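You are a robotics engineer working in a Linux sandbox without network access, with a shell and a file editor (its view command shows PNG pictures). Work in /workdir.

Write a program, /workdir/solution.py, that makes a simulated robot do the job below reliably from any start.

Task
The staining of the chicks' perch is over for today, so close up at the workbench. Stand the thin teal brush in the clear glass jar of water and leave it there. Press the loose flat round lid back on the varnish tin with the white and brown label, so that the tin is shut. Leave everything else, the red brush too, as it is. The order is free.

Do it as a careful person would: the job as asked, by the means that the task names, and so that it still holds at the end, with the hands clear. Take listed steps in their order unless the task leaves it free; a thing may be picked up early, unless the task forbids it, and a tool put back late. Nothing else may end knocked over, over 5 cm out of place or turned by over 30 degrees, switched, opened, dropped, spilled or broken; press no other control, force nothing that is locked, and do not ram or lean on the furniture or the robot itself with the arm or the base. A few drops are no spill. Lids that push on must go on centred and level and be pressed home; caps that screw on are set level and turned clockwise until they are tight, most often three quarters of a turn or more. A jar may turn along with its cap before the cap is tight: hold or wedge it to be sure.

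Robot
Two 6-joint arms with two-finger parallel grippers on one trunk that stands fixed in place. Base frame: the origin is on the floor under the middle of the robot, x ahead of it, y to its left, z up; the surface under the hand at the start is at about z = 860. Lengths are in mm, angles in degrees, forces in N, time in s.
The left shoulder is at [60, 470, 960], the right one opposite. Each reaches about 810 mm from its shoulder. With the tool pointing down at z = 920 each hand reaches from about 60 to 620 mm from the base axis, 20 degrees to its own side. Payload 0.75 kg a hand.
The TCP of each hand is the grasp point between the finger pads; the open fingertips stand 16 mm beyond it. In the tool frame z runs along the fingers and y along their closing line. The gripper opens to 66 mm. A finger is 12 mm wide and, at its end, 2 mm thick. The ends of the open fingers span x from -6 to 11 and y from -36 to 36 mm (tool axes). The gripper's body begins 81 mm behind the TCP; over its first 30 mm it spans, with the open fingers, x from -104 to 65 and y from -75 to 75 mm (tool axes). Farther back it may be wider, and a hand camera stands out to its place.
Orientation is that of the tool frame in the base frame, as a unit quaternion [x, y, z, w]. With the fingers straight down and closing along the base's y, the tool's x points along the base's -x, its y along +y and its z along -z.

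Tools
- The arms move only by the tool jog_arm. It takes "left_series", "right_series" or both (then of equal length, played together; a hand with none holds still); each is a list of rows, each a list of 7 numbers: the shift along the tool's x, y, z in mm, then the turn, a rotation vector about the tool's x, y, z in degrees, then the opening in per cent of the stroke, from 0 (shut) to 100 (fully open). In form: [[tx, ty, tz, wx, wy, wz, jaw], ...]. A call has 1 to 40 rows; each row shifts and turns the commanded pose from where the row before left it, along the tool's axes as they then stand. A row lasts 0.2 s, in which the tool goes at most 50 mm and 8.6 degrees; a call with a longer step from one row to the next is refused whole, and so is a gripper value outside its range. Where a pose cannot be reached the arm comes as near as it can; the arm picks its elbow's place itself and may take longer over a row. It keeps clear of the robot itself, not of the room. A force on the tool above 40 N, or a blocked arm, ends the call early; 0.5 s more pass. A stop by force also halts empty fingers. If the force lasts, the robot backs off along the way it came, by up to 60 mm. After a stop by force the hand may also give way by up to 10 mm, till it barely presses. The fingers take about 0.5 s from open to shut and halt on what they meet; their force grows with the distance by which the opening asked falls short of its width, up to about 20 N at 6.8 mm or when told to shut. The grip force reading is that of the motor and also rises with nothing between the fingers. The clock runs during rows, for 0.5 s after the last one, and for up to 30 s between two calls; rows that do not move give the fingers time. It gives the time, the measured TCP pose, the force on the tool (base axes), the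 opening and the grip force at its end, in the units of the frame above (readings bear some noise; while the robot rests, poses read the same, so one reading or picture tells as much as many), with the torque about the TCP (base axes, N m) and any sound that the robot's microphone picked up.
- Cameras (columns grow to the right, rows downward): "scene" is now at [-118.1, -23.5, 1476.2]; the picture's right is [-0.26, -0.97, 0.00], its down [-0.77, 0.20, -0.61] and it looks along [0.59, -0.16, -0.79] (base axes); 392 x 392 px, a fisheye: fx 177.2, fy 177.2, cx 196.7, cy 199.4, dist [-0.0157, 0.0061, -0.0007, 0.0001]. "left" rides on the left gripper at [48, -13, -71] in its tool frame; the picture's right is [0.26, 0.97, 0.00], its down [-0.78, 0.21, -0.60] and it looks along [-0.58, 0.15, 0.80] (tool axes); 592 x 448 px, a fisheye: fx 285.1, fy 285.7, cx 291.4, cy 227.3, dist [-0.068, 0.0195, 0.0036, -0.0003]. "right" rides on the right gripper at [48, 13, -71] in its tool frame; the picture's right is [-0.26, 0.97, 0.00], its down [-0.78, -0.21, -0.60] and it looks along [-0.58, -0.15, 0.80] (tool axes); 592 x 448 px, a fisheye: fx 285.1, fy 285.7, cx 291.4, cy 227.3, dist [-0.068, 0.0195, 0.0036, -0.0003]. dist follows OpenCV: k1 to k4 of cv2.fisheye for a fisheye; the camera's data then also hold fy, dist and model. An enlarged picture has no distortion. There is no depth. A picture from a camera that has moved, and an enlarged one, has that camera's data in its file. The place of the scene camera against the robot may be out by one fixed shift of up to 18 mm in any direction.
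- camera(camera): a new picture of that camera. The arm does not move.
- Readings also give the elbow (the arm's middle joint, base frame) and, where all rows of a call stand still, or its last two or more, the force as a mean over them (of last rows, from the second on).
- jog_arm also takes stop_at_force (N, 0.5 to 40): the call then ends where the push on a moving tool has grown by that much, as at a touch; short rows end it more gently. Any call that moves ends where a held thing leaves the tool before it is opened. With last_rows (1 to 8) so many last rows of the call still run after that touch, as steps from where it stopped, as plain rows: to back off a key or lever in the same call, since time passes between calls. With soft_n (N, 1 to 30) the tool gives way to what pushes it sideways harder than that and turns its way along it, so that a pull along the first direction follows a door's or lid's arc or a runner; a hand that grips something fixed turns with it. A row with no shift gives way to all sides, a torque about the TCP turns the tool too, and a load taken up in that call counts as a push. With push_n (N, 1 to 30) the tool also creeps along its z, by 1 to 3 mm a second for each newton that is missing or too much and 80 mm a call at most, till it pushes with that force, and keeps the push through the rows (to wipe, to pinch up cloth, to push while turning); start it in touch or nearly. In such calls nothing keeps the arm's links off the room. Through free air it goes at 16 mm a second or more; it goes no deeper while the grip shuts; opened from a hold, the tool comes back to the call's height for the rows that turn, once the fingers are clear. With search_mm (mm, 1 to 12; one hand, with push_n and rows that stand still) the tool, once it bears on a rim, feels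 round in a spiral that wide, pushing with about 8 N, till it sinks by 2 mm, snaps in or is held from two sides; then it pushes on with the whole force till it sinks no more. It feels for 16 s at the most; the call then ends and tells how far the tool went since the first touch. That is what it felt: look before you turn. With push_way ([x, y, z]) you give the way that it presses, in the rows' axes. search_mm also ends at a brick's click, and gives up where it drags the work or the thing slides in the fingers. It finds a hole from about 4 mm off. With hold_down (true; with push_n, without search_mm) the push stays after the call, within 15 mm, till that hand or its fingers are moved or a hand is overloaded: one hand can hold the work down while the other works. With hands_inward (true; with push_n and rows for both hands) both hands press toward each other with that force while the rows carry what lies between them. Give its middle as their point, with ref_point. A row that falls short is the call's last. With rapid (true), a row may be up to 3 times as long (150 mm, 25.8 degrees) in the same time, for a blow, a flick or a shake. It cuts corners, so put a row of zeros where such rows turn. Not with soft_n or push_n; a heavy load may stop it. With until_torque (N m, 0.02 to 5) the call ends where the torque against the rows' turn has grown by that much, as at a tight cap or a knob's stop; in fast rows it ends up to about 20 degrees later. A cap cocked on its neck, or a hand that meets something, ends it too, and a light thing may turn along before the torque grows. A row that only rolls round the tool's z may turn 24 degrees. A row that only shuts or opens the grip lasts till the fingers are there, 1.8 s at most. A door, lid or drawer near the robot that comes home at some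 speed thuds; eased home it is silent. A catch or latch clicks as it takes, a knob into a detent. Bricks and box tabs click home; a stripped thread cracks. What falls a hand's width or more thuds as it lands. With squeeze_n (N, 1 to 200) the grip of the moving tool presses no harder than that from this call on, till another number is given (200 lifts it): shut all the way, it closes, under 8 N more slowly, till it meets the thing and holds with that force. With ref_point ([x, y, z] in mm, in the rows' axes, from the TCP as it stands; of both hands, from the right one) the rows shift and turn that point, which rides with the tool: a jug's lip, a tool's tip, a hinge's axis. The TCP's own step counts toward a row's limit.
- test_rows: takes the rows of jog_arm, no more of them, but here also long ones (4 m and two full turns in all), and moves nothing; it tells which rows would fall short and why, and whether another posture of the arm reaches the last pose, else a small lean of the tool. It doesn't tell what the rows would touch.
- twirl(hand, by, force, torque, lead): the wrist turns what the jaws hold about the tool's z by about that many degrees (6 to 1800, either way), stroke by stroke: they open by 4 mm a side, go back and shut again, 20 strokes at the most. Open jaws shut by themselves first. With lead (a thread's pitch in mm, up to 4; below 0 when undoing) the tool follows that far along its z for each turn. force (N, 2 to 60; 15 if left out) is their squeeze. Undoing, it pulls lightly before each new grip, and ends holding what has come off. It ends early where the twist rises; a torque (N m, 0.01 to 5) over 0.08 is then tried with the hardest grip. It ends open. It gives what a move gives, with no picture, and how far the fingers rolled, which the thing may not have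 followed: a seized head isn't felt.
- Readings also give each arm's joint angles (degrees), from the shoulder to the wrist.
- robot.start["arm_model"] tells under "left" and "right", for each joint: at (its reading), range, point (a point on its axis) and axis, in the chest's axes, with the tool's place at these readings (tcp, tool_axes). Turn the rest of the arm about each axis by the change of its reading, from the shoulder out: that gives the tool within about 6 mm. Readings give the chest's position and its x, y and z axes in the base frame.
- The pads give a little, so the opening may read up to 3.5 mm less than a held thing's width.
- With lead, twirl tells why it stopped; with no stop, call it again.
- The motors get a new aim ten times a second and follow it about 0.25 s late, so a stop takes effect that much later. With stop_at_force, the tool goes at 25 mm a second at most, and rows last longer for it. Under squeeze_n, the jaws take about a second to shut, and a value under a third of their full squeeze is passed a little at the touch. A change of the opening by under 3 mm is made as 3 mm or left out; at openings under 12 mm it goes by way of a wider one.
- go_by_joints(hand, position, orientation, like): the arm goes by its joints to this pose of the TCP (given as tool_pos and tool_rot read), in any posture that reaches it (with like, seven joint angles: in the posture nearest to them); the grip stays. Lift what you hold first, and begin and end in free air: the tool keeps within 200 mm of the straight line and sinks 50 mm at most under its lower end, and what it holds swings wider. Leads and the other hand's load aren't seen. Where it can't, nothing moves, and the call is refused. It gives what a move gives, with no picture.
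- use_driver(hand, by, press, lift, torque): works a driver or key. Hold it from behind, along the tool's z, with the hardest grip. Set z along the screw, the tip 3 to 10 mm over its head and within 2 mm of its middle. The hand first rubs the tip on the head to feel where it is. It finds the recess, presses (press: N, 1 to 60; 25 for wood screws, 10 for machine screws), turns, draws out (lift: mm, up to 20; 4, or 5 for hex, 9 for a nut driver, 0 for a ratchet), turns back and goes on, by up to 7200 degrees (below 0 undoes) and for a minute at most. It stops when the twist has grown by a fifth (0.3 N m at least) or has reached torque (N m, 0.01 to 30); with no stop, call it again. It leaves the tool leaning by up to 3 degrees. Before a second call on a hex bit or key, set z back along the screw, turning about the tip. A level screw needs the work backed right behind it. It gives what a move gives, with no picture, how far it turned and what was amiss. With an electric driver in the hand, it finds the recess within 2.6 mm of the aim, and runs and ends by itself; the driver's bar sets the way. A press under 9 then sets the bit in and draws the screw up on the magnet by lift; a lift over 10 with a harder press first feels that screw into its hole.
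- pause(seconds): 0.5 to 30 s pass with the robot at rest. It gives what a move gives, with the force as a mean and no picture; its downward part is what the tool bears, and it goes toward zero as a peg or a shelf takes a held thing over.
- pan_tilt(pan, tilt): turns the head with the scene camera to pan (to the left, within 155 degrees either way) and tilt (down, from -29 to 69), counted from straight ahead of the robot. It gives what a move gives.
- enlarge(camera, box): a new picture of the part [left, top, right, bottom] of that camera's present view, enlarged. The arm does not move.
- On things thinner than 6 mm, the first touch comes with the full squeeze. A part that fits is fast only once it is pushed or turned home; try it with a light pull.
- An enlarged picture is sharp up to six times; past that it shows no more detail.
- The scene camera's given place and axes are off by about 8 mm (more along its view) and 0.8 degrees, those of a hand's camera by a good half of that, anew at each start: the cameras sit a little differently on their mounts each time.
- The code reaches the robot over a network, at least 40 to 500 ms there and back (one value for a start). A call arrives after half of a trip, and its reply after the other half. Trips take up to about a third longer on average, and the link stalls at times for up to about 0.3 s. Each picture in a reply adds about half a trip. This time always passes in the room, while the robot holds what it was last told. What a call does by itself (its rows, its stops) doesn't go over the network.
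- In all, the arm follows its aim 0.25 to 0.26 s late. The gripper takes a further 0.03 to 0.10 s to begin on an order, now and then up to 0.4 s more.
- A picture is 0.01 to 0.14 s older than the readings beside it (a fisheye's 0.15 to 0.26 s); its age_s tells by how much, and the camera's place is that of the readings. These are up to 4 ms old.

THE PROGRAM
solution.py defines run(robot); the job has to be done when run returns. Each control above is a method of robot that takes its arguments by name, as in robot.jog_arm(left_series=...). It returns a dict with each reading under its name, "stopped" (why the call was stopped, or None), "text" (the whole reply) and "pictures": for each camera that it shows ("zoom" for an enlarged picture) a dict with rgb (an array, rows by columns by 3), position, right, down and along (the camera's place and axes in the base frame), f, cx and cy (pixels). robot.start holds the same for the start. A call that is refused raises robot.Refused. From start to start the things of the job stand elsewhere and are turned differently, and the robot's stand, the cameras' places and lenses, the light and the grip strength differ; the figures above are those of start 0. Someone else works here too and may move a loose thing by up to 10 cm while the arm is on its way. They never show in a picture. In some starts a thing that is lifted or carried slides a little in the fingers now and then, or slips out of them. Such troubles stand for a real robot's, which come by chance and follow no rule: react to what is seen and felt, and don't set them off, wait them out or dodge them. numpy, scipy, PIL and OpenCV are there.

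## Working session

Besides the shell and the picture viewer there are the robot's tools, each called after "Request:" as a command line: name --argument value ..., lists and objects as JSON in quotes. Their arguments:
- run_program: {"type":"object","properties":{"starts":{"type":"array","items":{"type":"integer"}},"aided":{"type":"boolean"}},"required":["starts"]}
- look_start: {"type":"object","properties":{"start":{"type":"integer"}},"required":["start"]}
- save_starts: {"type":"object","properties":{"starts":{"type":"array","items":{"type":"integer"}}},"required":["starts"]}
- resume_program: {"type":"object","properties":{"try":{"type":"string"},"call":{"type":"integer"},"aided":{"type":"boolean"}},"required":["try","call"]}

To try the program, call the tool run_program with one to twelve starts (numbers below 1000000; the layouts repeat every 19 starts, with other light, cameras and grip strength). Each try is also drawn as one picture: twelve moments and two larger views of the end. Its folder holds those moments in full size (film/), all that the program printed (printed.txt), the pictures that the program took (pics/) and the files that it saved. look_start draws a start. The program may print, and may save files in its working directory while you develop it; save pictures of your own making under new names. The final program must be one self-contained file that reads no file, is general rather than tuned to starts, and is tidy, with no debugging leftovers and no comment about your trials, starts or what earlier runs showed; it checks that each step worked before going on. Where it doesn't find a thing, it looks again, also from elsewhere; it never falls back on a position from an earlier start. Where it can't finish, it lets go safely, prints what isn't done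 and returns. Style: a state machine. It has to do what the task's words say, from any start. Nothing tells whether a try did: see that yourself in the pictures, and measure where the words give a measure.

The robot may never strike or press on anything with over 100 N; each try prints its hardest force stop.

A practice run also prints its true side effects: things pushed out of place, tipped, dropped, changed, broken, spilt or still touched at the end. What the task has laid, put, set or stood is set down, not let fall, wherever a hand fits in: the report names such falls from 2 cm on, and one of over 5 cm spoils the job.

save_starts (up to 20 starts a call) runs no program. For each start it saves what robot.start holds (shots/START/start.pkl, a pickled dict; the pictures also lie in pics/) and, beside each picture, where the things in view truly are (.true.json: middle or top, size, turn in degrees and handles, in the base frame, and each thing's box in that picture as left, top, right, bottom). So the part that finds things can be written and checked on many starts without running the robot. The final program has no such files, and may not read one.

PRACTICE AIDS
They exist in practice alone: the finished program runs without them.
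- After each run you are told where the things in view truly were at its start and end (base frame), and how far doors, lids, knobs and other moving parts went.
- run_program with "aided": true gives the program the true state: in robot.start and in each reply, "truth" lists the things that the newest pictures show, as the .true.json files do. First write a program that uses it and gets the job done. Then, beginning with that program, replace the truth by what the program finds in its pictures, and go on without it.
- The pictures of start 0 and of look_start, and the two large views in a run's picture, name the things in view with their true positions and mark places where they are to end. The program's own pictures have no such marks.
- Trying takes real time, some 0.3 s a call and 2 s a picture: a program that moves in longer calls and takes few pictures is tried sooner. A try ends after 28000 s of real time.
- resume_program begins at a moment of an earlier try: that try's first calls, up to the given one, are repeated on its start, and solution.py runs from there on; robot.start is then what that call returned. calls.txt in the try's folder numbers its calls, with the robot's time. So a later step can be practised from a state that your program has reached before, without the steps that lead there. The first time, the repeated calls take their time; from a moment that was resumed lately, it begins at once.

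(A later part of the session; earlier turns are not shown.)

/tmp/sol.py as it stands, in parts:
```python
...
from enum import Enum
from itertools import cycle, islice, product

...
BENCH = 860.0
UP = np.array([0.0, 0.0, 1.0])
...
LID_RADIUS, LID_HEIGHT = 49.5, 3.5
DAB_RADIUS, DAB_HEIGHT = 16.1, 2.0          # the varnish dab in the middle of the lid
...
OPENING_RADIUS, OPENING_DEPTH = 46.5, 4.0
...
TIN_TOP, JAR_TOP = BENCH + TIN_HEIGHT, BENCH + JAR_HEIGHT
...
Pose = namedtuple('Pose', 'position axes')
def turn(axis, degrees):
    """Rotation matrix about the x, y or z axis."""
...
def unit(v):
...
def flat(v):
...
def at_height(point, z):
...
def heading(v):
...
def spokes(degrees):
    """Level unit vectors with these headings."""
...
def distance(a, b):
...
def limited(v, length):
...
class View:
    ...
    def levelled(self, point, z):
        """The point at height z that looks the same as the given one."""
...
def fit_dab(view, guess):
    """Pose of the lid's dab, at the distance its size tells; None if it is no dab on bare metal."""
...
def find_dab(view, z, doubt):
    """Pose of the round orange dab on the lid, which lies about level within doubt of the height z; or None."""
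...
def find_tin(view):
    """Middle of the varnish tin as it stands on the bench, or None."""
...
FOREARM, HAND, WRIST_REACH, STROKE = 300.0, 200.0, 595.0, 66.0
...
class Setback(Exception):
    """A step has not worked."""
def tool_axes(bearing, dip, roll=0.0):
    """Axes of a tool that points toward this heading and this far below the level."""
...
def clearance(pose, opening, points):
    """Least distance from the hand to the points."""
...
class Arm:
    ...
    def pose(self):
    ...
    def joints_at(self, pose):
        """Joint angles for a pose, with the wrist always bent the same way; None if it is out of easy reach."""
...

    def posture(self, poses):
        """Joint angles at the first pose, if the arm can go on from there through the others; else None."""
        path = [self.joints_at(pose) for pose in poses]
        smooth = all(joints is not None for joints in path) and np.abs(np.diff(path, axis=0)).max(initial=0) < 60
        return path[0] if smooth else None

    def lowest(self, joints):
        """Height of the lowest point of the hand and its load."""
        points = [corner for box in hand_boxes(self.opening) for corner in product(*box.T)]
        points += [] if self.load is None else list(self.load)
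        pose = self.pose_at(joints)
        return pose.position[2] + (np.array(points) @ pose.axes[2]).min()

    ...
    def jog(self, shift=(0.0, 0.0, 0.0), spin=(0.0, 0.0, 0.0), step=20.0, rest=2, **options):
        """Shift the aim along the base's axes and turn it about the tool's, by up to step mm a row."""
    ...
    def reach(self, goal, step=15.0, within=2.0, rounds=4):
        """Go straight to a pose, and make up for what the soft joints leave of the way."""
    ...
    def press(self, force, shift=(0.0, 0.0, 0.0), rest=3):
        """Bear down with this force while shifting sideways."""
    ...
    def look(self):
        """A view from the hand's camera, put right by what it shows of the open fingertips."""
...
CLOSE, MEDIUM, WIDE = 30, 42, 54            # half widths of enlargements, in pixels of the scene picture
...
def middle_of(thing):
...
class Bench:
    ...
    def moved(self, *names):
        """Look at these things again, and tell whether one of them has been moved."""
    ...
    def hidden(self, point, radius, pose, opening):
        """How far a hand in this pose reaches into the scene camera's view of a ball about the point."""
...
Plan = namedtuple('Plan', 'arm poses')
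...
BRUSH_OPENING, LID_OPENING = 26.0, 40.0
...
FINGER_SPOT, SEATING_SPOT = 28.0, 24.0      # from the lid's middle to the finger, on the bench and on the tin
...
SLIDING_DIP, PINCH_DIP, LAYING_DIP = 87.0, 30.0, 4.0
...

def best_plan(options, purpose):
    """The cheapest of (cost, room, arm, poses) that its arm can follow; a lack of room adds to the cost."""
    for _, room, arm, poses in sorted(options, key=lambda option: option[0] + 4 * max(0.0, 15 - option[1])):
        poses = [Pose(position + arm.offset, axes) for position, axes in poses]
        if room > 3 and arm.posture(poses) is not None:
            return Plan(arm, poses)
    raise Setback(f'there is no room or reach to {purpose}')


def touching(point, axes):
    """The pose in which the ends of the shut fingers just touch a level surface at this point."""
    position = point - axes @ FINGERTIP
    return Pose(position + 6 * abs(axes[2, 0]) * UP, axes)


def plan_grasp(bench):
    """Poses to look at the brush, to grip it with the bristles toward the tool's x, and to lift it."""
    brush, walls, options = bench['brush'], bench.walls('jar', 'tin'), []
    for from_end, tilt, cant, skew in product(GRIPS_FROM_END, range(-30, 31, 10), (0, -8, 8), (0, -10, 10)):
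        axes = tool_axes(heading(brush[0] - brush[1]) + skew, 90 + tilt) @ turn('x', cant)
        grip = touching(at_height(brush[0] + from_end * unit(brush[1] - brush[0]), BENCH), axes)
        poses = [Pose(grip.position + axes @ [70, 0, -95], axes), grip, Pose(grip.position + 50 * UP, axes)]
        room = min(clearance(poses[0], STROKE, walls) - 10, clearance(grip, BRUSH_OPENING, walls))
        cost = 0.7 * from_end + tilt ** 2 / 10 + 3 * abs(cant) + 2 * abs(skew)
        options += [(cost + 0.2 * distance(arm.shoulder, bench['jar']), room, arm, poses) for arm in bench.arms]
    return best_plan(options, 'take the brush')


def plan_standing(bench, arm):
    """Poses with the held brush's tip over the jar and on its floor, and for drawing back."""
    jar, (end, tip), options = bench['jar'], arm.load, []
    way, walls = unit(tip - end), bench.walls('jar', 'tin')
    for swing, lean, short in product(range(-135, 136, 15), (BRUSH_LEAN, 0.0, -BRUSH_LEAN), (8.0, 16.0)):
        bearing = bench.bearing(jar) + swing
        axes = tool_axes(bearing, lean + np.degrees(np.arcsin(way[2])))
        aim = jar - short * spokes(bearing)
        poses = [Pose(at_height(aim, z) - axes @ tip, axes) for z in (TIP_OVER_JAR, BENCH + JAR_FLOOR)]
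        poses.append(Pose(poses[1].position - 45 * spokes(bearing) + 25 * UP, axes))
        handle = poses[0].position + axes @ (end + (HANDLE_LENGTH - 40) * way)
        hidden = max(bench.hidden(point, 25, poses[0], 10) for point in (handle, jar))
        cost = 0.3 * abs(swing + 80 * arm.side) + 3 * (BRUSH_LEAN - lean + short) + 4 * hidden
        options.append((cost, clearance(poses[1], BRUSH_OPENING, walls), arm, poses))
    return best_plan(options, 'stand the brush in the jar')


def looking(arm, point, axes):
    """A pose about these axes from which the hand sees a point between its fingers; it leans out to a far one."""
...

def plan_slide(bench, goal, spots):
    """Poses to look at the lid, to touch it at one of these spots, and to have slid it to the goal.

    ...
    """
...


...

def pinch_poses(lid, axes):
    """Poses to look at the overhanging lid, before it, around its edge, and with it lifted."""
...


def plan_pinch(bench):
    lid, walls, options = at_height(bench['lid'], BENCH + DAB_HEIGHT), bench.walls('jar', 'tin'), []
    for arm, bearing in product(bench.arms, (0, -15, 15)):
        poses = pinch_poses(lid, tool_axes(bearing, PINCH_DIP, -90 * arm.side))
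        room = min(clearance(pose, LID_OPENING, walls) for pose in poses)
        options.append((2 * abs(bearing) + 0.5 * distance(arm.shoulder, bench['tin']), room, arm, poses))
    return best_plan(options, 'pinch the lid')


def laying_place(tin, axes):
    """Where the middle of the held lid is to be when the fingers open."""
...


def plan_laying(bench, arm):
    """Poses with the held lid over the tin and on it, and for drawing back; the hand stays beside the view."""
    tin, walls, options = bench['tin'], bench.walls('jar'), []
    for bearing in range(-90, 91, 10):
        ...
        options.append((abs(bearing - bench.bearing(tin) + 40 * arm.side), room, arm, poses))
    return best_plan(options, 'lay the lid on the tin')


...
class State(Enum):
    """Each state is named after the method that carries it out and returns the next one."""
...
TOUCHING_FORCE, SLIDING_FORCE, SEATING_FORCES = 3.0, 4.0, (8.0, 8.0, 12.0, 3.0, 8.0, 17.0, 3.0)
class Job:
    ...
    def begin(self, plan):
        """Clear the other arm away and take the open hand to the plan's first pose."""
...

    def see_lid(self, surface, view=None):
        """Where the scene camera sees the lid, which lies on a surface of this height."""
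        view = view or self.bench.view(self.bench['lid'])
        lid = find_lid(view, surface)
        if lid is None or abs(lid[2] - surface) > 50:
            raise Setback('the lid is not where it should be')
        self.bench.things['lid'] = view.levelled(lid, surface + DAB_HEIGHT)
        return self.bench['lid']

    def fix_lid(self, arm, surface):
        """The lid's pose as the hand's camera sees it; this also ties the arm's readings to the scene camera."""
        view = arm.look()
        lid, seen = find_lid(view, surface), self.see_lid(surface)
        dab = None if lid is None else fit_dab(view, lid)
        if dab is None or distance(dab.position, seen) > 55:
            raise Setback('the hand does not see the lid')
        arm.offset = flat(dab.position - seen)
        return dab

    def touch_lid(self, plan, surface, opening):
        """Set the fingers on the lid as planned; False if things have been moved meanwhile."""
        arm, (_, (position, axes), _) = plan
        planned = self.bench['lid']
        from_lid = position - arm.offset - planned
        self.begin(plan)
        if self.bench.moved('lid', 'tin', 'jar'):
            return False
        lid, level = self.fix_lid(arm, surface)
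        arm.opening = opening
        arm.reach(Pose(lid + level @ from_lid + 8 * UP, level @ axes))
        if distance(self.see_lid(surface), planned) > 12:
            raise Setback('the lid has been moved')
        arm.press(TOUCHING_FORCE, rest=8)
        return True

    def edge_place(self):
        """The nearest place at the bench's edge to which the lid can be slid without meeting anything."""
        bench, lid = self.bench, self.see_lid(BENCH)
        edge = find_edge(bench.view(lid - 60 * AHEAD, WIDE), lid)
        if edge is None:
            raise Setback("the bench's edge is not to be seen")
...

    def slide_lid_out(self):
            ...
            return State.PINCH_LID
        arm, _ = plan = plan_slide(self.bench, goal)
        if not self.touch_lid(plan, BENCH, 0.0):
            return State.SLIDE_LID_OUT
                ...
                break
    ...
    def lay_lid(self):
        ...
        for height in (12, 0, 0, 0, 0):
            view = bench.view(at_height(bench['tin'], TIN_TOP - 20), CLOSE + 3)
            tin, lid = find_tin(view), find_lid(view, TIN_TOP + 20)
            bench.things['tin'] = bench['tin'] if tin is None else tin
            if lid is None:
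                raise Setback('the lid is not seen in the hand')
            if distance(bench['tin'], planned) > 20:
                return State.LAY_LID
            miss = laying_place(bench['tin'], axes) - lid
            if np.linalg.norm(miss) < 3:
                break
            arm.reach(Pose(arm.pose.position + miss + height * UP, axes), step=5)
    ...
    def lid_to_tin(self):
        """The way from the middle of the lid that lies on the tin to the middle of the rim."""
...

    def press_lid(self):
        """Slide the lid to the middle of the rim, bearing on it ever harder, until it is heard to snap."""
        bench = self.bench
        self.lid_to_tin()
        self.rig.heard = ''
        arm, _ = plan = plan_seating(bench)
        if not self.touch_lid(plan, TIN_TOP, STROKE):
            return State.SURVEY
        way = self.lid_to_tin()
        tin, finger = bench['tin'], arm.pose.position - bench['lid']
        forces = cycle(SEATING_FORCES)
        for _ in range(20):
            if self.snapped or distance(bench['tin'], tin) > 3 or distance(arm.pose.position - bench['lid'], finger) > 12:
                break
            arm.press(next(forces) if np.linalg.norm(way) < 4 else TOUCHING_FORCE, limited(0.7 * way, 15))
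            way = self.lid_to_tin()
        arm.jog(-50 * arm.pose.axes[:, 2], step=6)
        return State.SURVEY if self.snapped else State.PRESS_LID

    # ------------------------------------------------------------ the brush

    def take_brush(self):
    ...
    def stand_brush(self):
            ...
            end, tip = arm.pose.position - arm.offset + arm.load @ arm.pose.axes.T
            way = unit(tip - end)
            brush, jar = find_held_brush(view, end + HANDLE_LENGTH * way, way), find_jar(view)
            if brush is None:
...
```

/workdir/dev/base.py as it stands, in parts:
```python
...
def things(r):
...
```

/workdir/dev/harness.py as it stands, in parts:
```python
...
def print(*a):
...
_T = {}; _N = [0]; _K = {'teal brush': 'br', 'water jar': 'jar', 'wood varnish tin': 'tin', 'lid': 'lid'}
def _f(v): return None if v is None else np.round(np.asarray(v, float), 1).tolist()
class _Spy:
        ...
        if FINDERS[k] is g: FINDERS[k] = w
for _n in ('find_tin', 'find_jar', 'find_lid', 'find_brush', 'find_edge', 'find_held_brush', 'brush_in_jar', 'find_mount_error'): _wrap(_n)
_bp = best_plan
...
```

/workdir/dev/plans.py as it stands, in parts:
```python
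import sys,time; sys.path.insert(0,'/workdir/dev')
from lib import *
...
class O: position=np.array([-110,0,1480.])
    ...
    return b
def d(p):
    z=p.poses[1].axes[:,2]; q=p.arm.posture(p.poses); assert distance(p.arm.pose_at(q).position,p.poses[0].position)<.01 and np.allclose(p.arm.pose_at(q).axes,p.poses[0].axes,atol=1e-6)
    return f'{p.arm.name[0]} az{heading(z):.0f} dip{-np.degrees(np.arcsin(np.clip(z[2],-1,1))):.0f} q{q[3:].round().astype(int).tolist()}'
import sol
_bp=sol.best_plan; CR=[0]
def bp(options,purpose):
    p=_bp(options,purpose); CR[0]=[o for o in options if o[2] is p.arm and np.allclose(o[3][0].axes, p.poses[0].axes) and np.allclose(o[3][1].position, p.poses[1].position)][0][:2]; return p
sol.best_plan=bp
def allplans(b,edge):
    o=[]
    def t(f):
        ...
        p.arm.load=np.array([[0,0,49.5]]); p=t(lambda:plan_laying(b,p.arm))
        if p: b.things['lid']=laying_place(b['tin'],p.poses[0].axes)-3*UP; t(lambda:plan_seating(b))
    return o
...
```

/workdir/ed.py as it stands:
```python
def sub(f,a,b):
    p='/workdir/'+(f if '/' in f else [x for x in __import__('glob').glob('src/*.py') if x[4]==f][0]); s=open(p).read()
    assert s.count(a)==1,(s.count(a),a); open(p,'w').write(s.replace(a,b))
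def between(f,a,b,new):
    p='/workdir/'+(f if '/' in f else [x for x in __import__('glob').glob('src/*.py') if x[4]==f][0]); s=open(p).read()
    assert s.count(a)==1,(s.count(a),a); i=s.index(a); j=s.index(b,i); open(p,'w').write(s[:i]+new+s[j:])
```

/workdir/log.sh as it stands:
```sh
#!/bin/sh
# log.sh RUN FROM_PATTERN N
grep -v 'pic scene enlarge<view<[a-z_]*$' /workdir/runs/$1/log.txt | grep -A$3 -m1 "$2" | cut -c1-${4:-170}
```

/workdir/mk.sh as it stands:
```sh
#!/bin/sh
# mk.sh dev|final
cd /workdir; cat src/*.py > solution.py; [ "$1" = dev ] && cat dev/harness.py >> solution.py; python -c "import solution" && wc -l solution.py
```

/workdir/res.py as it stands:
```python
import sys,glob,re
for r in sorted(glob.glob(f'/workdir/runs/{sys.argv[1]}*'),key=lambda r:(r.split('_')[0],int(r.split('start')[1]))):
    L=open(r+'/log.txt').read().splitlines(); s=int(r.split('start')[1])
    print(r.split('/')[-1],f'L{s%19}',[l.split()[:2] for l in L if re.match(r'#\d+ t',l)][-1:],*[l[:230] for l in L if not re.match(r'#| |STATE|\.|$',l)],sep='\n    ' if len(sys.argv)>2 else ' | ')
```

```bash
cd /workdir && cat > /tmp/e.py <<'E'
import sys; sys.path.insert(0,'/workdir')
from ed import *
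between('f','def plan_slide(','def pinch_poses','''def plan_slide(bench, slides):
    """Poses to look at the lid, to touch it and to have slid it, for one of the slides: (cost, spot, goal).

    The shut fingers stand as upright as they can, for only then do they take the lid along.
    """
    lid, walls, options = bench['lid'], bench.walls('jar', 'tin'), []
    walls = walls[walls[:, 2] > lid[2]]
    for (cost, spot, goal), swing, cant in product(slides, range(-180, 180, 15), (0, -7, 7, -14, 14)):
        axes = tool_axes(bench.bearing(goal) + swing, SLIDING_DIP) @ turn('x', cant)
        start, end = (touching(place + spot + (LID_HEIGHT - DAB_HEIGHT) * UP, axes) for place in (lid, goal))
        cost += 0.1 * abs(swing) + 0.5 * cant ** 2
        cost += 3 * (bench.hidden(lid, DAB_RADIUS, start, 0) + bench.hidden(goal, DAB_RADIUS, end, 0))
        for arm in bench.arms:
            stretch = np.linalg.norm(flat(end.position - arm.shoulder))
            options.append((cost + 0.1 * stretch, arm, [looking(arm, lid, axes), start, end]))
    return best_plan(options, walls, (STROKE + 20, 0, 0), 'slide the lid')


def plan_slide_out(bench, goal):
    """The finger bears beyond the lid's middle, where the bench still carries it."""
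    return plan_slide(bench, [(0, FINGER_SPOT * spokes(side), goal) for side in (-80, -60, -30, 30, 60, 80)])


def plan_seating(bench):
    """Slide the lid to the middle of the tin, or at first part of the way if that is easier.

    The finger bears over the tin, and at the last behind the lid's middle, lest its edge catch in the opening.
    """
    lid, slides = bench['lid'], []
    goal = at_height(bench['tin'], lid[2])
    way, left = unit(goal - lid), distance(goal, lid)
    for radius, side in product(SEATING_SPOTS, np.outer([-1, 1], range(55, 180, 30)).flat):
        spot = radius * spokes(heading(way) + side)
        if distance(lid + spot, goal) < OPENING_RADIUS:
            slides += [(2 * radius, spot, goal)] if abs(side) > 100 or left < 3 else []
            slides += [(2 * radius + 30, spot, goal - 11 * way)] if left > 18 else []
    return plan_slide(bench, slides)


''')
between('f','def best_plan','def touching','''def best_plan(options, walls, openings, purpose):
    """The cheapest of (cost, arm, poses) that its arm can follow; a lack of room beside the walls costs too."""
    best, least = None, np.inf
    for cost, arm, poses in sorted(options, key=lambda option: option[0]):
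        if cost >= least:
            break
        plan = Plan(arm, [Pose(position + arm.offset, axes) for position, axes in poses])
        if arm.can_follow(plan.poses):
            room = min(clearance(pose, opening, walls) for pose, opening in zip(poses, openings))
            cost += 4 * max(0.0, 15 - room)
            if room > 3 and cost < least:
                best, least = plan, cost
    if best is None:
        raise Setback(f'there is no room or reach to {purpose}')
    return best


''')
between('f',"        room = min(clearance(poses[0], STROKE, walls) - 10, clearance(grip",'def plan_standing','''        cost = 0.7 * from_end + tilt ** 2 / 10 + 3 * abs(cant) + 2 * abs(skew)
        options += [(cost + 0.2 * distance(arm.shoulder, bench['jar']), arm, poses) for arm in bench.arms]
    return best_plan(options, bench.walls('jar', 'tin'), (STROKE + 20, BRUSH_OPENING), 'take the brush')


''')
sub('f',"brush, walls, options = bench['brush'], bench.walls('jar', 'tin'), []","brush, options = bench['brush'], []")
sub('f',"    way, walls = unit(tip - end), bench.walls('jar', 'tin')\n","    way = unit(tip - end)\n")
sub('f',"""        options.append((cost, clearance(poses[1], BRUSH_OPENING, walls), arm, poses))
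    return best_plan(options, 'stand""","""        options.append((cost, arm, poses))
    return best_plan(options, bench.walls('jar', 'tin'), [BRUSH_OPENING] * 3, 'stand""")
between('f','def plan_pinch','def laying_place','''def plan_pinch(bench):
    lid, options = at_height(bench['lid'], BENCH + DAB_HEIGHT), []
    for arm, bearing in product(bench.arms, (0, -15, 15)):
        poses = pinch_poses(lid, tool_axes(bearing, PINCH_DIP, -90 * arm.side))
        options.append((2 * abs(bearing) + 0.5 * distance(arm.shoulder, bench['tin']), arm, poses))
    return best_plan(options, bench.walls('jar', 'tin'), [LID_OPENING] * 4, 'pinch the lid')


''')
sub('f',"tin, walls, options = bench['tin'], bench.walls('jar'), []","tin, options = bench['tin'], []")
between('f',"        room = min(clearance(pose, LID_OPENING, walls) for pose in poses)","'lay the lid on the tin')","""        options.append((abs(bearing - bench.bearing(tin) + 40 * arm.side), arm, poses))
    return best_plan(options, bench.walls('jar'), [LID_OPENING] * 3, """)
between('d','    def posture','    def lowest','''    def can_follow(self, poses):
        """Whether the arm reaches these poses, one after the other, without a wide swing of a joint."""
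        path = list(takewhile(lambda joints: joints is not None, map(self.joints_at, poses)))
        return len(path) == len(poses) and np.abs(np.diff(path, axis=0)).max() < 60

''')
sub('a','cycle, islice, product','cycle, islice, product, takewhile')
between('g','    def see_lid','    def edge_place','''    def see_lid(self, surface, view=None):
        """Where the scene camera sees the lid, which lies on a surface of this height."""
        view = view or self.bench.view(self.bench['lid'])
        dab = find_dab(view, surface, 50)
        if dab is None:
            raise Setback('the lid is not where it should be')
        self.bench.things['lid'] = view.levelled(dab.position, surface + DAB_HEIGHT)
        return self.bench['lid']

    def fix_lid(self, arm, surface):
        """The lid's pose as the hand's camera sees it; this also ties the arm's readings to the scene camera."""
        seen = self.see_lid(surface)
        for aside in (0, -35, 70):
            if aside:                       # out of the glare
                arm.jog(35 * UP + aside * flat(arm.pose.axes[:, 0]))
            dab = find_dab(arm.look(), surface, 35)
            if dab is not None and distance(dab.position, seen) < 55:
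                arm.offset = flat(dab.position - seen)
                return dab
        raise Setback('the hand does not see the lid')

    def touch_lid(self, plan, surface):
        """Set the shut fingers on the lid as planned; False if things have been moved meanwhile."""
        arm, (_, (position, axes), _) = plan
        planned = self.bench['lid']
        from_lid = position - arm.offset - planned
        self.begin(plan)
        if self.bench.moved('lid', 'tin', 'jar'):
            return False
        lid, level = self.fix_lid(arm, surface)
        arm.opening = 0.0
        arm.reach(Pose(lid + level @ from_lid + 14 * UP, level @ axes), within=4)
        dab = fit_dab(arm.look(), lid)
        lid = lid if dab is None or distance(dab.position, lid) > 15 else dab.position
        arm.reach(Pose(lid + level @ from_lid + 8 * UP, level @ axes), rounds=3)
        if distance(self.see_lid(surface), planned) > 12:
            raise Setback('the lid has been moved')
        arm.press(TOUCHING_FORCE, rest=8)
        return True

''')
sub('g','''plan_slide(self.bench, goal)
        if not self.touch_lid(plan, BENCH, 0.0):''','''plan_slide_out(self.bench, goal)
        if not self.touch_lid(plan, BENCH):''')
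between('g',"            view = bench.view(at_height(bench['tin'], TIN_TOP - 20), CLOSE + 3)","            if np.linalg.norm(miss) < 3:",'''            view = bench.view(at_height(bench['tin'], TIN_TOP - 20), CLOSE + 3)
            held = arm.pose.position + arm.pose.axes @ middle_of(arm.load) - arm.offset
            tin, dab = find_tin(view), find_dab(view, held[2], 35)
            bench.things['tin'] = bench['tin'] if tin is None else tin
            if dab is None or distance(dab.position, held) > 50:
                raise Setback('the lid is not seen in the hand')
            if distance(bench['tin'], planned) > 20:
                return State.LAY_LID
            miss = laying_place(bench['tin'], axes) - dab.position
''')
between('g','    def press_lid','    # ------------------------------------------------------------ the brush','''    def press_lid(self):
        """Slide the lid to the middle of the rim, and bear on it there until it is heard to snap."""
        bench, way = self.bench, self.lid_to_tin()
        self.rig.heard = ''
        arm, (_, start, end) = plan = plan_seating(bench)
        rest = way - (end.position - start.position)
        if not self.touch_lid(plan, TIN_TOP):
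            return State.SURVEY
        way = self.lid_to_tin()
        tin, finger = bench['tin'], arm.pose.position - bench['lid']
        forces = cycle(SEATING_FORCES)
        for _ in range(20):
            astray = distance(bench['tin'], tin) > 3 or distance(arm.pose.position - bench['lid'], finger) > 12
            if self.snapped or astray or distance(way, rest) < min(3.0, np.linalg.norm(rest)):
                break
            arm.press(next(forces) if np.linalg.norm(way) < 4 else TOUCHING_FORCE, limited(0.7 * (way - rest), 15))
            way = self.lid_to_tin()
        arm.jog(40 * UP, step=6)
        return State.SURVEY if self.snapped else State.PRESS_LID

''')
between('dev/harness.py','def best_plan','def _st','''def best_plan(options, walls, openings, purpose):
    p = _bp(options, walls, openings, purpose)
    o = [o for o in options if o[1] is p.arm and o[2][1].axes is p.poses[1].axes][0]
    room = min(clearance(a, b, walls) for a, b in zip(o[2], openings))
    print('  PLAN', purpose, p.arm.name, 'cost/room', _f([o[0], room]), 'z', _f(p.poses[1].axes[2] * 57.3), 'q', _f(p.arm.joints_at(p.poses[0])), 'off', _f(p.arm.offset)); return p
''')
sub('dev/harness.py',"def _f(v): return None if v is None else","def _f(v): return None if v is None else _f(v.position) + _f(v.axes[:2, 2] * 57.3) if isinstance(v, Pose) else")
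sub('dev/harness.py',"'find_jar', 'find_lid',","'find_jar', 'find_dab',")
between('dev/plans.py','def d(p)','def allplans','''def d(p):
    z=p.poses[1].axes[:,2]; q=p.arm.joints_at(p.poses[1])
    return f'{p.arm.name[0]} az{heading(z):.0f} dip{-np.degrees(np.arcsin(np.clip(z[2],-1,1))):.0f} q{q[3:].round().astype(int).tolist()}'
import sol
_bp=sol.best_plan; CR=[0]
def bp(options,walls,openings,purpose):
    p=_bp(options,walls,openings,purpose); o=[o for o in options if o[1] is p.arm and o[2][1].axes is p.poses[1].axes][0]; CR[0]=(o[0],min(clearance(a,b,walls) for a,b in zip(o[2],openings))); return p
sol.best_plan=bp
''')
sub('dev/plans.py',"t(lambda:plan_seating(b))","""p=t(lambda:plan_seating(b))
        if p and distance(p.poses[1].position,p.poses[2].position)<22: b.things['lid']=b['lid']+p.poses[2].position-p.poses[1].position; t(lambda:plan_seating(b))""")
E
python /tmp/e.py; time python dev/plans.py | sed -n '2p;9p;13p'; ./mk.sh dev
```

```text
1307 solution.pyTraceback (most recent call last):
  File "/workdir/dev/plans.py", line 34, in <module>
    for s in range(19): b=mk(s); print(s,' | '.join(allplans(b,b['lid'][0]-80)))
                                                    ~~~~~~~~^^^^^^^^^^^^^^^^^^
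  File "/workdir/dev/plans.py", line 30, in allplans
    if p: b.things['lid']=laying_place(b['tin'],p.poses[0].axes)-3*UP; p=t(lambda:plan_seating(b))
                                                                         ~^^^^^^^^^^^^^^^^^^^^^^^^
  File "/workdir/dev/plans.py", line 20, in t
    try: p=f(); o.append(d(p).replace(', ',',')+' c%.0f/%.0f'%CR[0]); return p
           ~^^
  File "/workdir/dev/plans.py", line 30, in <lambda>
    if p: b.things['lid']=laying_place(b['tin'],p.poses[0].axes)-3*UP; p=t(lambda:plan_seating(b))
                                                                                  ~~~~~~~~~~~~^^^
  File "/tmp/sol.py", line 879, in plan_seating
    for radius, side in product(SEATING_SPOTS, np.outer([-1, 1], range(55, 180, 30)).flat):
                                ^^^^^^^^^^^^^
NameError: name 'SEATING_SPOTS' is not defined. Did you mean: 'SEATING_SPOT'?

real	0m1.214s
user	0m1.327s
sys	0m0.079s
```

```bash
cd /workdir && python - <<'E'
from ed import *
between('f','FINGER_SPOT, SEATING_SPOT =','LID_FROM_EDGE',"""FINGER_SPOT = 28.0                          # from the lid's middle to the finger that slides it on the bench
SEATING_SPOTS = (24.0, 31.0)                # the same on the tin
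""")
E
time python dev/plans.py > /tmp/plans.txt; sed -n '2p;9p;13p' /tmp/plans.txt; grep -c FAIL /tmp/plans.txt; ./mk.sh dev
```

```text
1 l az46 dip80 q[-13,53,97] c129/15 | l az-65 dip-2 q[118,70,-145] c27/19 | r az128 dip87 q[3,66,-71] c63/17 | l az0 dip30 q[-60,83,-149] c279/159 | l az-40 dip4 q[-153,53,-106] c4/38 | l az64 dip87 q[-3,96,114] c111/1000
8 l az165 dip90 q[0,51,-165] c123/89 | l az-76 dip8 q[113,53,-133] c27/30 | r az128 dip87 q[3,66,-71] c63/15 | r az0 dip30 q[-60,78,-138] c298/182 | r az40 dip4 q[-156,49,-105] c1/135 | r az35 dip82 q[-2,89,81] c171/1000 | r az80 dip82 q[4,92,34] c145/1000
12 l az4 dip90 q[0,61,34] c133/13 | l az-62 dip8 q[125,42,-138] c26/30 | r az-58 dip87 q[-3,69,110] c50/15 | r az0 dip30 q[-66,71,-133] c267/214 | r az20 dip4 q[-150,56,-106] c3/280 | r az-77 dip87 q[-3,91,108] c110/1000
0
1308 solution.py
real	0m15.979s
user	0m16.091s
sys	0m0.056s
```

Request:
run_program --starts '[0,1,4,5,8,9]' --aided true

```text
start 0: the program ran to its end; ended at 165 s after 163 calls; force stops 0; side effects: none; picture: runs/028_start0/film.png
truly, at the start (base frame, mm): teal brush middle [302.0, 244.0, 865.0], turned -90.0 degrees; water jar middle [415.0, 93.0, 915.0], turned 65.0 degrees; wood varnish tin middle [408.0, -257.0, 918.0], turned 91.0 degrees; lid middle [290.0, -140.0, 862.0], turned -90.0 degrees; short perch rail middle [535.0, 360.0, 879.0], turned -89.0 degrees; stain cup middle [560.0, -70.0, 896.0], turned -90.0 degrees; open stain tin middle [550.0, -440.0, 918.0], turned -90.0 degrees; right bench drawer middle [416.0, -190.0, 730.0], slid to 0.0 (shut 0.0, open 330.0)
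truly, at the end (base frame, mm): teal brush middle [409.0, 76.0, 951.0], turned 57.0 degrees; water jar middle [415.0, 93.0, 915.0], turned 65.0 degrees; wood varnish tin middle [408.0, -257.0, 918.0], turned 91.0 degrees; lid middle [408.0, -257.0, 979.0], turned -80.0 degrees; open stain tin middle [550.0, -440.0, 918.0], turned -90.0 degrees; short perch rail middle [535.0, 360.0, 879.0], turned -89.0 degrees
truly, parts that move: right bench drawer slides from 0 (shut) to 330 (open) mm: 0 at the start, 0 to 0 on the way, 0 at the end; middle bench drawer slides from 0 (shut) to 330 (open) mm: 0 at the start, 0 to 0 on the way, 0 at the end

start 1: the program ran to its end; ended at 214 s after 231 calls; force stops 0; side effects: none; picture: runs/028_start1/film.png
truly, at the start (base frame, mm): teal brush middle [270.0, 246.0, 865.0], turned -134.0 degrees; water jar middle [423.0, 247.0, 915.0], turned 178.0 degrees; wood varnish tin middle [409.0, 37.0, 918.0], turned 165.0 degrees; open stain tin middle [550.0, -340.0, 918.0], turned -90.0 degrees; lid middle [290.0, -40.0, 862.0], turned -90.0 degrees
truly, at the end (base frame, mm): teal brush middle [428.0, 228.0, 955.0], turned 88.0 degrees; water jar middle [423.0, 247.0, 915.0], turned 178.0 degrees; wood varnish tin middle [409.0, 37.0, 918.0], turned 165.0 degrees; short perch rail middle [535.0, 460.0, 879.0], turned -89.0 degrees; open stain tin middle [550.0, -340.0, 918.0], turned -90.0 degrees; middle bench drawer middle [416.0, 370.0, 730.0], slid to 0.0 (shut 0.0, open 330.0)
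truly, parts that move: middle bench drawer slides from 0 (shut) to 330 (open) mm: 0 at the start, 0 to 0 on the way, 0 at the end; right bench drawer slides from 0 (shut) to 330 (open) mm: 0 at the start, 0 to 0 on the way, 0 at the end

start 4: the program ran to its end; ended at 184 s after 190 calls; force stops 0; side effects: none; picture: runs/028_start4/film.png
truly, at the start (base frame, mm): teal brush middle [338.0, 216.0, 865.0], turned -169.0 degrees; water jar middle [408.0, 15.0, 915.0], turned 55.0 degrees; wood varnish tin middle [431.0, -200.0, 918.0], turned 11.0 degrees; lid middle [290.0, -140.0, 862.0], turned -90.0 degrees; stain cup middle [560.0, -70.0, 896.0], turned -90.0 degrees; open stain tin middle [550.0, -440.0, 918.0], turned -90.0 degrees; right bench drawer middle [416.0, -190.0, 730.0], slid to 0.0 (shut 0.0, open 330.0)
truly, at the end (base frame, mm): teal brush middle [413.0, -10.0, 961.0], turned 87.0 degrees; water jar middle [408.0, 15.0, 915.0], turned 55.0 degrees; wood varnish tin middle [431.0, -200.0, 918.0], turned 12.0 degrees; lid middle [431.0, -200.0, 979.0], turned -72.0 degrees; open stain tin middle [550.0, -440.0, 918.0], turned -90.0 degrees; short perch rail middle [535.0, 360.0, 879.0], turned -89.0 degrees
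truly, parts that move: right bench drawer slides from 0 (shut) to 330 (open) mm: 0 at the start, 0 to 0 on the way, 0 at the end; middle bench drawer slides from 0 (shut) to 330 (open) mm: 0 at the start, 0 to 0 on the way, 0 at the end; left bench drawer slides from 0 (shut) to 330 (open) mm: 0 at the start, 0 to 0 on the way, 0 at the end

start 5: the program ran to its end; ended at 218 s after 197 calls; force stops 0; side effects: none; picture: runs/028_start5/film.png
truly, at the start (base frame, mm): teal brush middle [265.0, 128.0, 865.0], turned -112.0 degrees; water jar middle [410.0, 153.0, 915.0], turned 66.0 degrees; wood varnish tin middle [492.0, -177.0, 918.0], turned -78.0 degrees; lid middle [290.0, -90.0, 862.0], turned -90.0 degrees; short perch rail middle [535.0, 410.0, 879.0], turned -89.0 degrees; open stain tin middle [550.0, -390.0, 918.0], turned -90.0 degrees; stain cup middle [560.0, -20.0, 896.0], turned -90.0 degrees
truly, at the end (base frame, mm): teal brush middle [419.0, 135.0, 954.0], turned 94.0 degrees; water jar middle [410.0, 153.0, 915.0], turned 66.0 degrees; wood varnish tin middle [492.0, -177.0, 918.0], turned -78.0 degrees; open stain tin middle [550.0, -390.0, 918.0], turned -90.0 degrees; short perch rail middle [535.0, 410.0, 879.0], turned -89.0 degrees
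truly, parts that move: right bench drawer slides from 0 (shut) to 330 (open) mm: 0 at the start, 0 to 0 on the way, 0 at the end; middle bench drawer slides from 0 (shut) to 330 (open) mm: 0 at the start, 0 to 0 on the way, 0 at the end

start 8: the program ran to its end; ended at 210 s after 276 calls; force stops 0; side effects: none; picture: runs/028_start8/film.png
truly, at the start (base frame, mm): teal brush middle [344.0, 323.0, 865.0], turned -15.0 degrees; water jar middle [399.0, 130.0, 915.0], turned -8.0 degrees; wood varnish tin middle [443.0, -14.0, 918.0], turned -177.0 degrees; open stain tin middle [550.0, -340.0, 918.0], turned -90.0 degrees; lid middle [290.0, -40.0, 862.0], turned -90.0 degrees; stain cup middle [560.0, 30.0, 896.0], turned -90.0 degrees
truly, at the end (base frame, mm): teal brush middle [402.0, 111.0, 954.0], turned 82.0 degrees; water jar middle [399.0, 130.0, 915.0], turned -8.0 degrees; wood varnish tin middle [443.0, -14.0, 918.0], turned -177.0 degrees; short perch rail middle [535.0, 460.0, 879.0], turned -89.0 degrees; open stain tin middle [550.0, -340.0, 918.0], turned -90.0 degrees; middle bench drawer middle [416.0, 370.0, 730.0], slid to 0.0 (shut 0.0, open 330.0)
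truly, parts that move: middle bench drawer slides from 0 (shut) to 330 (open) mm: 0 at the start, 0 to 0 on the way, 0 at the end; right bench drawer slides from 0 (shut) to 330 (open) mm: 0 at the start, 0 to 0 on the way, 0 at the end

start 9: the program ran to its end; ended at 218 s after 242 calls; force stops 0; side effects: none; picture: runs/028_start9/film.png
truly, at the start (base frame, mm): teal brush middle [386.0, 232.0, 865.0], turned 117.0 degrees; water jar middle [500.0, 150.0, 915.0], turned -90.0 degrees; wood varnish tin middle [465.0, -148.0, 918.0], turned -165.0 degrees; lid middle [340.0, -40.0, 862.0], turned -90.0 degrees; stain cup middle [610.0, 30.0, 896.0], turned -90.0 degrees
truly, at the end (base frame, mm): teal brush middle [492.0, 134.0, 951.0], turned 63.0 degrees; water jar middle [500.0, 150.0, 915.0], turned -90.0 degrees; wood varnish tin middle [465.0, -148.0, 918.0], turned -165.0 degrees; short perch rail middle [585.0, 460.0, 879.0], turned -89.0 degrees; open stain tin middle [600.0, -340.0, 918.0], turned -90.0 degrees
truly, parts that move: right bench drawer slides from 0 (shut) to 330 (open) mm: 0 at the start, 0 to 0 on the way, 0 at the end; middle bench drawer slides from 0 (shut) to 330 (open) mm: 0 at the start, 0 to 0 on the way, 0 at the end
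```

```bash
cd /workdir && python res.py 028 1 | uniq | cut -c1-250
```

```text
028_start0
    L0
    [['#158', 't163.9']]
    Done: the tin is shut and the teal brush stands in the jar.
    END {'survey': 3} {'br': [409, 76, 951, 57, 59, 864], 'jar': [415, 93, 915, 65, 0], 'tin': [408, -257, 918, 91, 0], 'lid': [408, -257, 979, -80, 0, 978]}
028_start1
    L1
    [['#227', 't213.3']]
    pinch_lid: the lid is not where it should be
    slide_lid_out: tried too often
    Not done: the lid is not pressed home on the varnish tin.
    END {'survey': 10, 'slide_lid_out': 8, 'pinch_lid': 7, 'recover': 8, 'stand_brush': 2} {'br': [428, 228, 955, 88, 73, 864], 'jar': [423, 247, 915, 178, 0], 'tin': [409, 37, 918, 165, 0], 'lid': [229, -41, 862, -90, 0, 860]}
028_start4
    L4
    [['#185', 't183.0']]
    take_brush: the brush has been moved
    Done: the tin is shut and the teal brush stands in the jar.
    END {'survey': 4, 'take_brush': 2} {'br': [413, -10, 961, 87, 72, 864], 'jar': [408, 15, 915, 55, 0], 'tin': [431, -200, 918, 12, 0], 'lid': [431, -200, 979, -72, 0, 978]}
028_start5
    L5
    [['#193', 't215.8']]
    slide_lid_out: the lid is not where it should be
    slide_lid_out: tried too often
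    Not done: the lid is not pressed home on the varnish tin.
    END {'survey': 8, 'slide_lid_out': 8, 'recover': 6, 'stand_brush': 2} {'br': [419, 135, 954, 94, 65, 864], 'jar': [410, 153, 915, 66, 0], 'tin': [492, -177, 918, -78, 0], 'lid': [290, -90, 862, -90, 0, 860]}
028_start8
    L8
    [['#268', 't208.1']]
    press_lid: there is no room or reach to slide the lid
    slide_lid_out: the lid is not where it should be
    press_lid: the hand does not see the lid
    slide_lid_out: the lid is not where it should be
    press_lid: the hand does not see the lid
    slide_lid_out: the lid is not where it should be
    slide_lid_out: the bench's edge is not to be seen
    slide_lid_out: tried too often
    Not done: the lid is not pressed home on the varnish tin.
    END {'survey': 12, 'slide_lid_out': 8, 'press_lid': 4, 'recover': 10} {'br': [402, 111, 954, 82, 65, 864], 'jar': [399, 130, 915, -8, 0], 'tin': [443, -14, 918, -177, 0], 'lid': [440, -12, 991, -128, 69, 933]}
028_start9
    L9
    [['#237', 't216.5']]
    slide_lid_out: the lid is not where it should be
    slide_lid_out: tried too often
    Not done: the lid is not pressed home on the varnish tin.
    END {'survey': 9, 'slide_lid_out': 8, 'recover': 7} {'br': [492, 134, 951, 63, 59, 864], 'jar': [500, 150, 915, -90, 0], 'tin': [465, -148, 918, -165, 0], 'lid': [340, -40, 862, -90, 0, 860]}
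```

```bash
cd /workdir && for s in 1 5 9; do grep -B14 -m1 'is not where' runs/028_start$s/log.txt | grep -v 'find_jar\|find_tin' | tail -5 | cut -c1-150; done; ./log.sh 028_start8 'STATE lay' 50 | grep -v 'find_jar' | cut -c1-175 | grep -B60 -m1 'no room'
```

```text
#55 pic scene enlarge<view<sweep
      find_dab None
#56 pic scene enlarge<view<see_lid
      find_dab None
pinch_lid: the lid is not where it should be
#31 pic scene enlarge<view<track
STATE slide_lid_out
#32 pic scene enlarge<view<see_lid
      find_dab None
slide_lid_out: the lid is not where it should be
#31 pic scene enlarge<view<sweep
#32 pic scene enlarge<view<track
#33 pic scene enlarge<view<see_lid
      find_dab None
slide_lid_out: the lid is not where it should be
```

```bash
cd /workdir && ./log.sh 028_start8 'STATE lay' 48 | grep -v 'find_jar' | cut -c1-175 | grep -v 'pic scene enlarge<view<[ts]'; ./log.sh 028_start5 'PLAN slide' 22 | grep -v 'pic scene' | cut -c1-150; python show.py 4 300 028_start1:56 028_start5:32 028_start9:33
```

```text
STATE lay_lid
  PLAN lay the lid on the tin left cost/room [9.5, 28.3] z [-0.0, -57.2, -4.0] q [69.0, 17.8, 111.0, -124.5, 49.6, -130.1] off [-5.7, -29.6, 0.0]
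#66 t59.5 l travel<lay_lid<w  [174.1, -48.8, 1035.3] F [1.0, 0.7, -8.6] w 2.3 [96, 35, 61, -59, 91, -170] [-59, 92, -170] lid=[225, -39, 1000, -92, 32, 970]
#67 t61.6 l travel<lay_lid<w  [371.2, 9.0, 1072.3] F [5.8, -17.7, -3.4] w 2.3 [69, 13, 106, -114, 44, -145] [-114, 44, -145] lid=[430, -5, 1064, -121, 7, 1054]
#68 t62.4 l travel<lay_lid<w  [371.3, 8.7, 1072.9] F [4.5, -16.7, -3.5] w 2.3 [69, 13, 106, -114, 44, -145] [-114, 44, -145] lid=[430, -5, 1064, -121, 7, 1055]
      find_tin [441.6, 4.9, 918.5]
#75 t66.0 l jog<reach<lay_lid  [367.9, 15.5, 1045.2] F [0.1, -2.7, 5.9] w 2.3 lid=[427, 2, 1041, -121, 3, 1036]
#76 t67.3 l jog<reach<lay_lid  [370.6, 14.0, 1024.7] F [0.7, -1.5, 7.1] w 2.3 lid=[430, 1, 1020, -121, 4, 1014]
      find_tin [444.6, 5.9, 918.5]
      find_dab [427.8, 19.6, 1020.4, 1.9, -3.0]
#78 t69.9 l jog<reach<lay_lid  [365.8, 15.0, 998.6] F [2.3, -2.5, 6.6] w 2.3 lid=[425, 3, 994, -120, 5, 987]
#79 t71.1 l jog<reach<lay_lid  [364.2, 14.1, 997.9] F [1.5, -0.5, 2.5] w 2.3 lid=[424, 2, 993, -121, 5, 986]
      find_tin [441.9, 4.8, 918.5]
      find_dab [421.7, 20.0, 993.5, 2.3, -3.1]
#81 t72.9 l jog<reach<lay_lid  [360.7, 11.8, 986.9] F [1.9, -2.4, 6.4] w 2.3 lid=[420, -1, 982, -121, 4, 976]
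      find_tin [442.0, 5.9, 918.5]
      find_dab [420.1, 17.7, 981.3, 2.2, -3.1]
#83 t74.8 l jog<open<lay_lid  [360.2, 12.2, 986.3] F [2.6, -0.1, 6.2] w 22.3 lid=[420, -1, 979, -121, 0, 977]
#84 t77.1 l jog<lay_lid<w  [318.2, 35.6, 969.7] F [4.9, -14.0, -8.1] w 22.3
      find_dab [416.7, 17.8, 980.6, -0.4, -0.1]
STATE press_lid
      find_tin [441.6, 5.1, 918.5]
      find_dab [416.7, 17.7, 980.7, -0.3, -0.1]
  PLAN slide the lid right cost/room [210.5, 1000.0] z [-3.0, 7.0, -56.8] q [55.3, 12.8, 82.2, 1.3, 52.6, 53.1] off [0.1, -10.5, 0.0]
#87 t79.2 l travel<park<begin  [319.7, 35.3, 1059.2] F [1.0, -0.2, -9.8] w 22.3 [75, 7, 116, -112, 50, -145] [-111, 49, -145]
#88 t81.0 l travel<park<begin  [435.9, 382.4, 1105.1] F [-0.1, -1.5, -8.7] w 22.3 [38, -5, 104, -56, 79, -73] [-56, 79, -73]
#89 t82.9 l travel<park<begin  [304.4, 470.4, 1150.2] F [2.5, -1.1, -8.5] w 22.3 [0, -18, 91, 0, 109, 0] [0, 109, 0]
#90 t84.6 l jog<open<park  [303.8, 470.1, 1151.0] F [6.2, -0.3, -1.1] w 65.8
#91 t86.4 r travel<begin<touch_lid  [358.5, -35.4, 1042.1] F [-7.9, -11.9, -4.3] w 66.0 [55, 13, 82, 1, 54, 53] [1, 54, 53]
#92 t87.6 r jog<begin<touch_lid  [358.4, -34.3, 1042.2] F [-6.6, -11.2, -2.0] w 66.0
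      find_dab [420.9, 18.0, 977.1, -1.6, -0.4]
      find_tin [439.9, 5.5, 918.5]
      find_dab [420.3, 17.9, 977.5, -1.4, -0.5]
#97 pic right enlarge<look<fix_lid
      find_dab [417.6, 1.1, 982.4, 1.0, -2.6]
#98 t90.4 r jog<reach<touch_lid  [408.1, -26.9, 1014.5] F [-17.9, -19.6, -9.0] w 0.0
#99 pic right enlarge<look<touch_lid
#100 t91.7 r jog<reach<touch_lid  [409.3, -27.8, 1007.9] F [3.2, 3.9, 5.4] w 0.0
      find_dab [419.5, 18.0, 978.1, -0.6, -0.6]
#102 t94.2 r jog<press<touch_lid 3.0 [408.8, -28.3, 1000.5] F [-9.4, -10.8, -2.4] w 0.0
      find_tin [441.6, 5.0, 918.5]
      find_dab [420.1, 17.9, 977.4, -0.5, -0.6]
#104 t96.2 r jog<press<press_lid 3.0 [414.6, -30.6, 999.7] F [-17.0, -16.1, -4.7] w 0.0 lid=[422, -1, 979, -120, 0, 977]
  PLAN slide the lid right cost/room [53.6, 45.9] z [-3.0, 0.0, -57.2] q [65.3, 23.4, 78.5, -2.6, 79.0, 125.1] off [0.0, 0.0, 0.0]
#21 t20.0 r travel<begin<touch_lid  [261.8, -55.3, 1029.0] F [-7.5, -16.7, -6.2] w 66.0 [65, 22, 66, -2, 94, 124] [-3, 94, 124]
#22 t21.3 r travel<begin<touch_lid  [262.7, -52.2, 949.5] F [1.7, 1.7, 6.2] w 66.0 [65, 24, 78, -3, 79, 125] [-3, 79, 125]
#23 t22.8 r jog<begin<touch_lid  [262.4, -52.5, 948.1] F [1.7, 0.9, 5.4] w 66.0
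      find_dab None
      find_dab [300.2, -89.4, 832.1, 10.3, 7.5]
      find_dab [302.1, -89.9, 826.7, 15.7, 4.4]
      find_tin None
      find_tin None
      find_tin None
      find_tin None
      find_jar [402.3, 158.6, 915.0]
STATE slide_lid_out
      find_dab None
slide_lid_out: the lid is not where it should be
STATE recover
#33 t32.1 r jog<let_go<recover  [260.4, -52.8, 974.1] F [-2.2, -6.9, -7.3] w 66.0
#34 t33.3 r travel<park<recover  [259.6, -53.5, 1025.7] F [-7.7, -15.5, -6.5] w 66.0 [66, 24, 64, -2, 96, 125] [-3, 97, 124]
#35 t35.9 r travel<park<recover  [306.2, -469.4, 1154.8] F [12.8, 1.0, 7.4] w 66.0 [0, -18, 90, 0, 109, 0] [0, 109, 0]
STATE survey
      find_tin [485.3, -170.8, 918.5]
      find_jar [402.2, 158.6, 915.0]
      find_dab [283.1, -85.0, 862.0, 0.1, 0.1]
```

View /workdir/v/a.png

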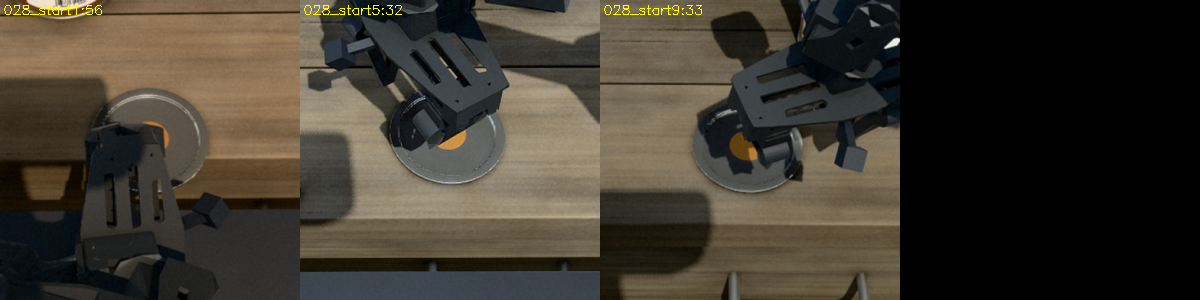

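```bash
cd /workdir && ./log.sh 028_start8 '#104 t' 75 | grep -v 'find_jar' | cut -c1-175 | grep -v 'pic scene' | head -50
```

```text
#104 t96.2 r jog<press<press_lid 3.0 [414.6, -30.6, 999.7] F [-17.0, -16.1, -4.7] w 0.0 lid=[422, -1, 979, -120, 0, 977]
      find_tin [441.6, 5.2, 918.5]
      find_dab [421.6, 17.9, 978.1, -0.5, -0.7]
#106 t98.2 r jog<press<press_lid 3.0 [419.9, -33.7, 999.7] F [-18.1, -15.6, -2.1] w 0.0 lid=[426, -2, 979, -120, 0, 976]
      find_tin [441.7, 5.1, 918.5]
      find_dab [425.2, 16.4, 978.6, -0.3, -0.3]
#108 t100.0 r jog<press<press_lid 3.0 [424.6, -36.8, 999.8] F [-18.2, -15.5, -2.5] w 0.0 lid=[429, -4, 979, -121, 1, 976]
      find_tin [441.8, 5.1, 918.5]
      find_dab [425.8, 15.1, 981.0, -0.1, -0.8]
#110 t101.8 r jog<press<press_lid 3.0 [433.6, -45.7, 992.4] F [-15.7, -16.2, -6.6] w 0.0 lid=[440, -12, 991, -128, 69, 933]
      find_tin [441.9, 4.9, 918.5]
      find_dab [411.4, 30.2, 989.8, 0.1, 13.5]
#112 t104.5 r jog<press_lid<w  [434.4, -45.7, 1031.9] F [-18.5, -19.3, -9.1] w 0.0
STATE press_lid
      find_tin [441.8, 4.8, 918.5]
      find_dab [525.6, -62.3, 969.6, 3.4, -12.8]
press_lid: there is no room or reach to slide the lid
STATE recover
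#114 t106.8 r travel<park<recover  [305.3, -468.9, 1154.8] F [11.1, 1.5, 7.1] w 0.0 [0, -18, 91, 0, 109, 0] [0, 109, 0]
#115 t108.5 r jog<open<park  [304.0, -469.7, 1154.4] F [8.0, 1.9, 3.2] w 66.0
STATE survey
      find_tin [441.6, 4.7, 918.5]
      find_dab None
      find_dab [508.1, -146.2, 914.4, 10.4, -2.1]
      find_dab None
      brush_in_jar 0.0
STATE slide_lid_out
      find_dab None
slide_lid_out: the lid is not where it should be
STATE recover
STATE survey
      find_tin [441.6, 4.7, 918.5]
      find_dab None
      find_dab [496.1, -29.4, 990.1, 9.7, 0.7]
      find_dab [467.4, 35.7, 940.7, 4.3, 17.6]
      brush_in_jar 0.0
STATE slide_lid_out
      find_dab None
slide_lid_out: the lid is not where it should be
STATE recover
STATE survey
      find_tin [441.6, 4.7, 918.5]
      find_dab [455.3, 34.3, 949.9, -2.3, 15.8]
      brush_in_jar 0.0
STATE press_lid
      find_tin [441.8, 4.9, 918.5]
      find_dab [452.1, 34.3, 953.2, 0.3, 15.9]
  PLAN slide the lid right cost/room [250.2, 1000.0] z [-3.0, 13.8, -55.5] q [49.4, 11.6, 87.0, 16.4, 47.4, 23.0] off [-1.1, -16.7, 0.0]
#135 t117.0 r travel<begin<touch_lid  [372.1, -45.8, 1042.3] F [-7.9, -8.2, -0.6] w 66.0 [49, 11, 86, 15, 50, 24] [16, 49, 24]
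#136 t117.8 r travel<begin<touch_lid  [372.9, -43.2, 1035.1] F [0.5, 0.2, 6.3] w 66.0 [49, 12, 87, 16, 48, 23] [16, 47, 23]
```

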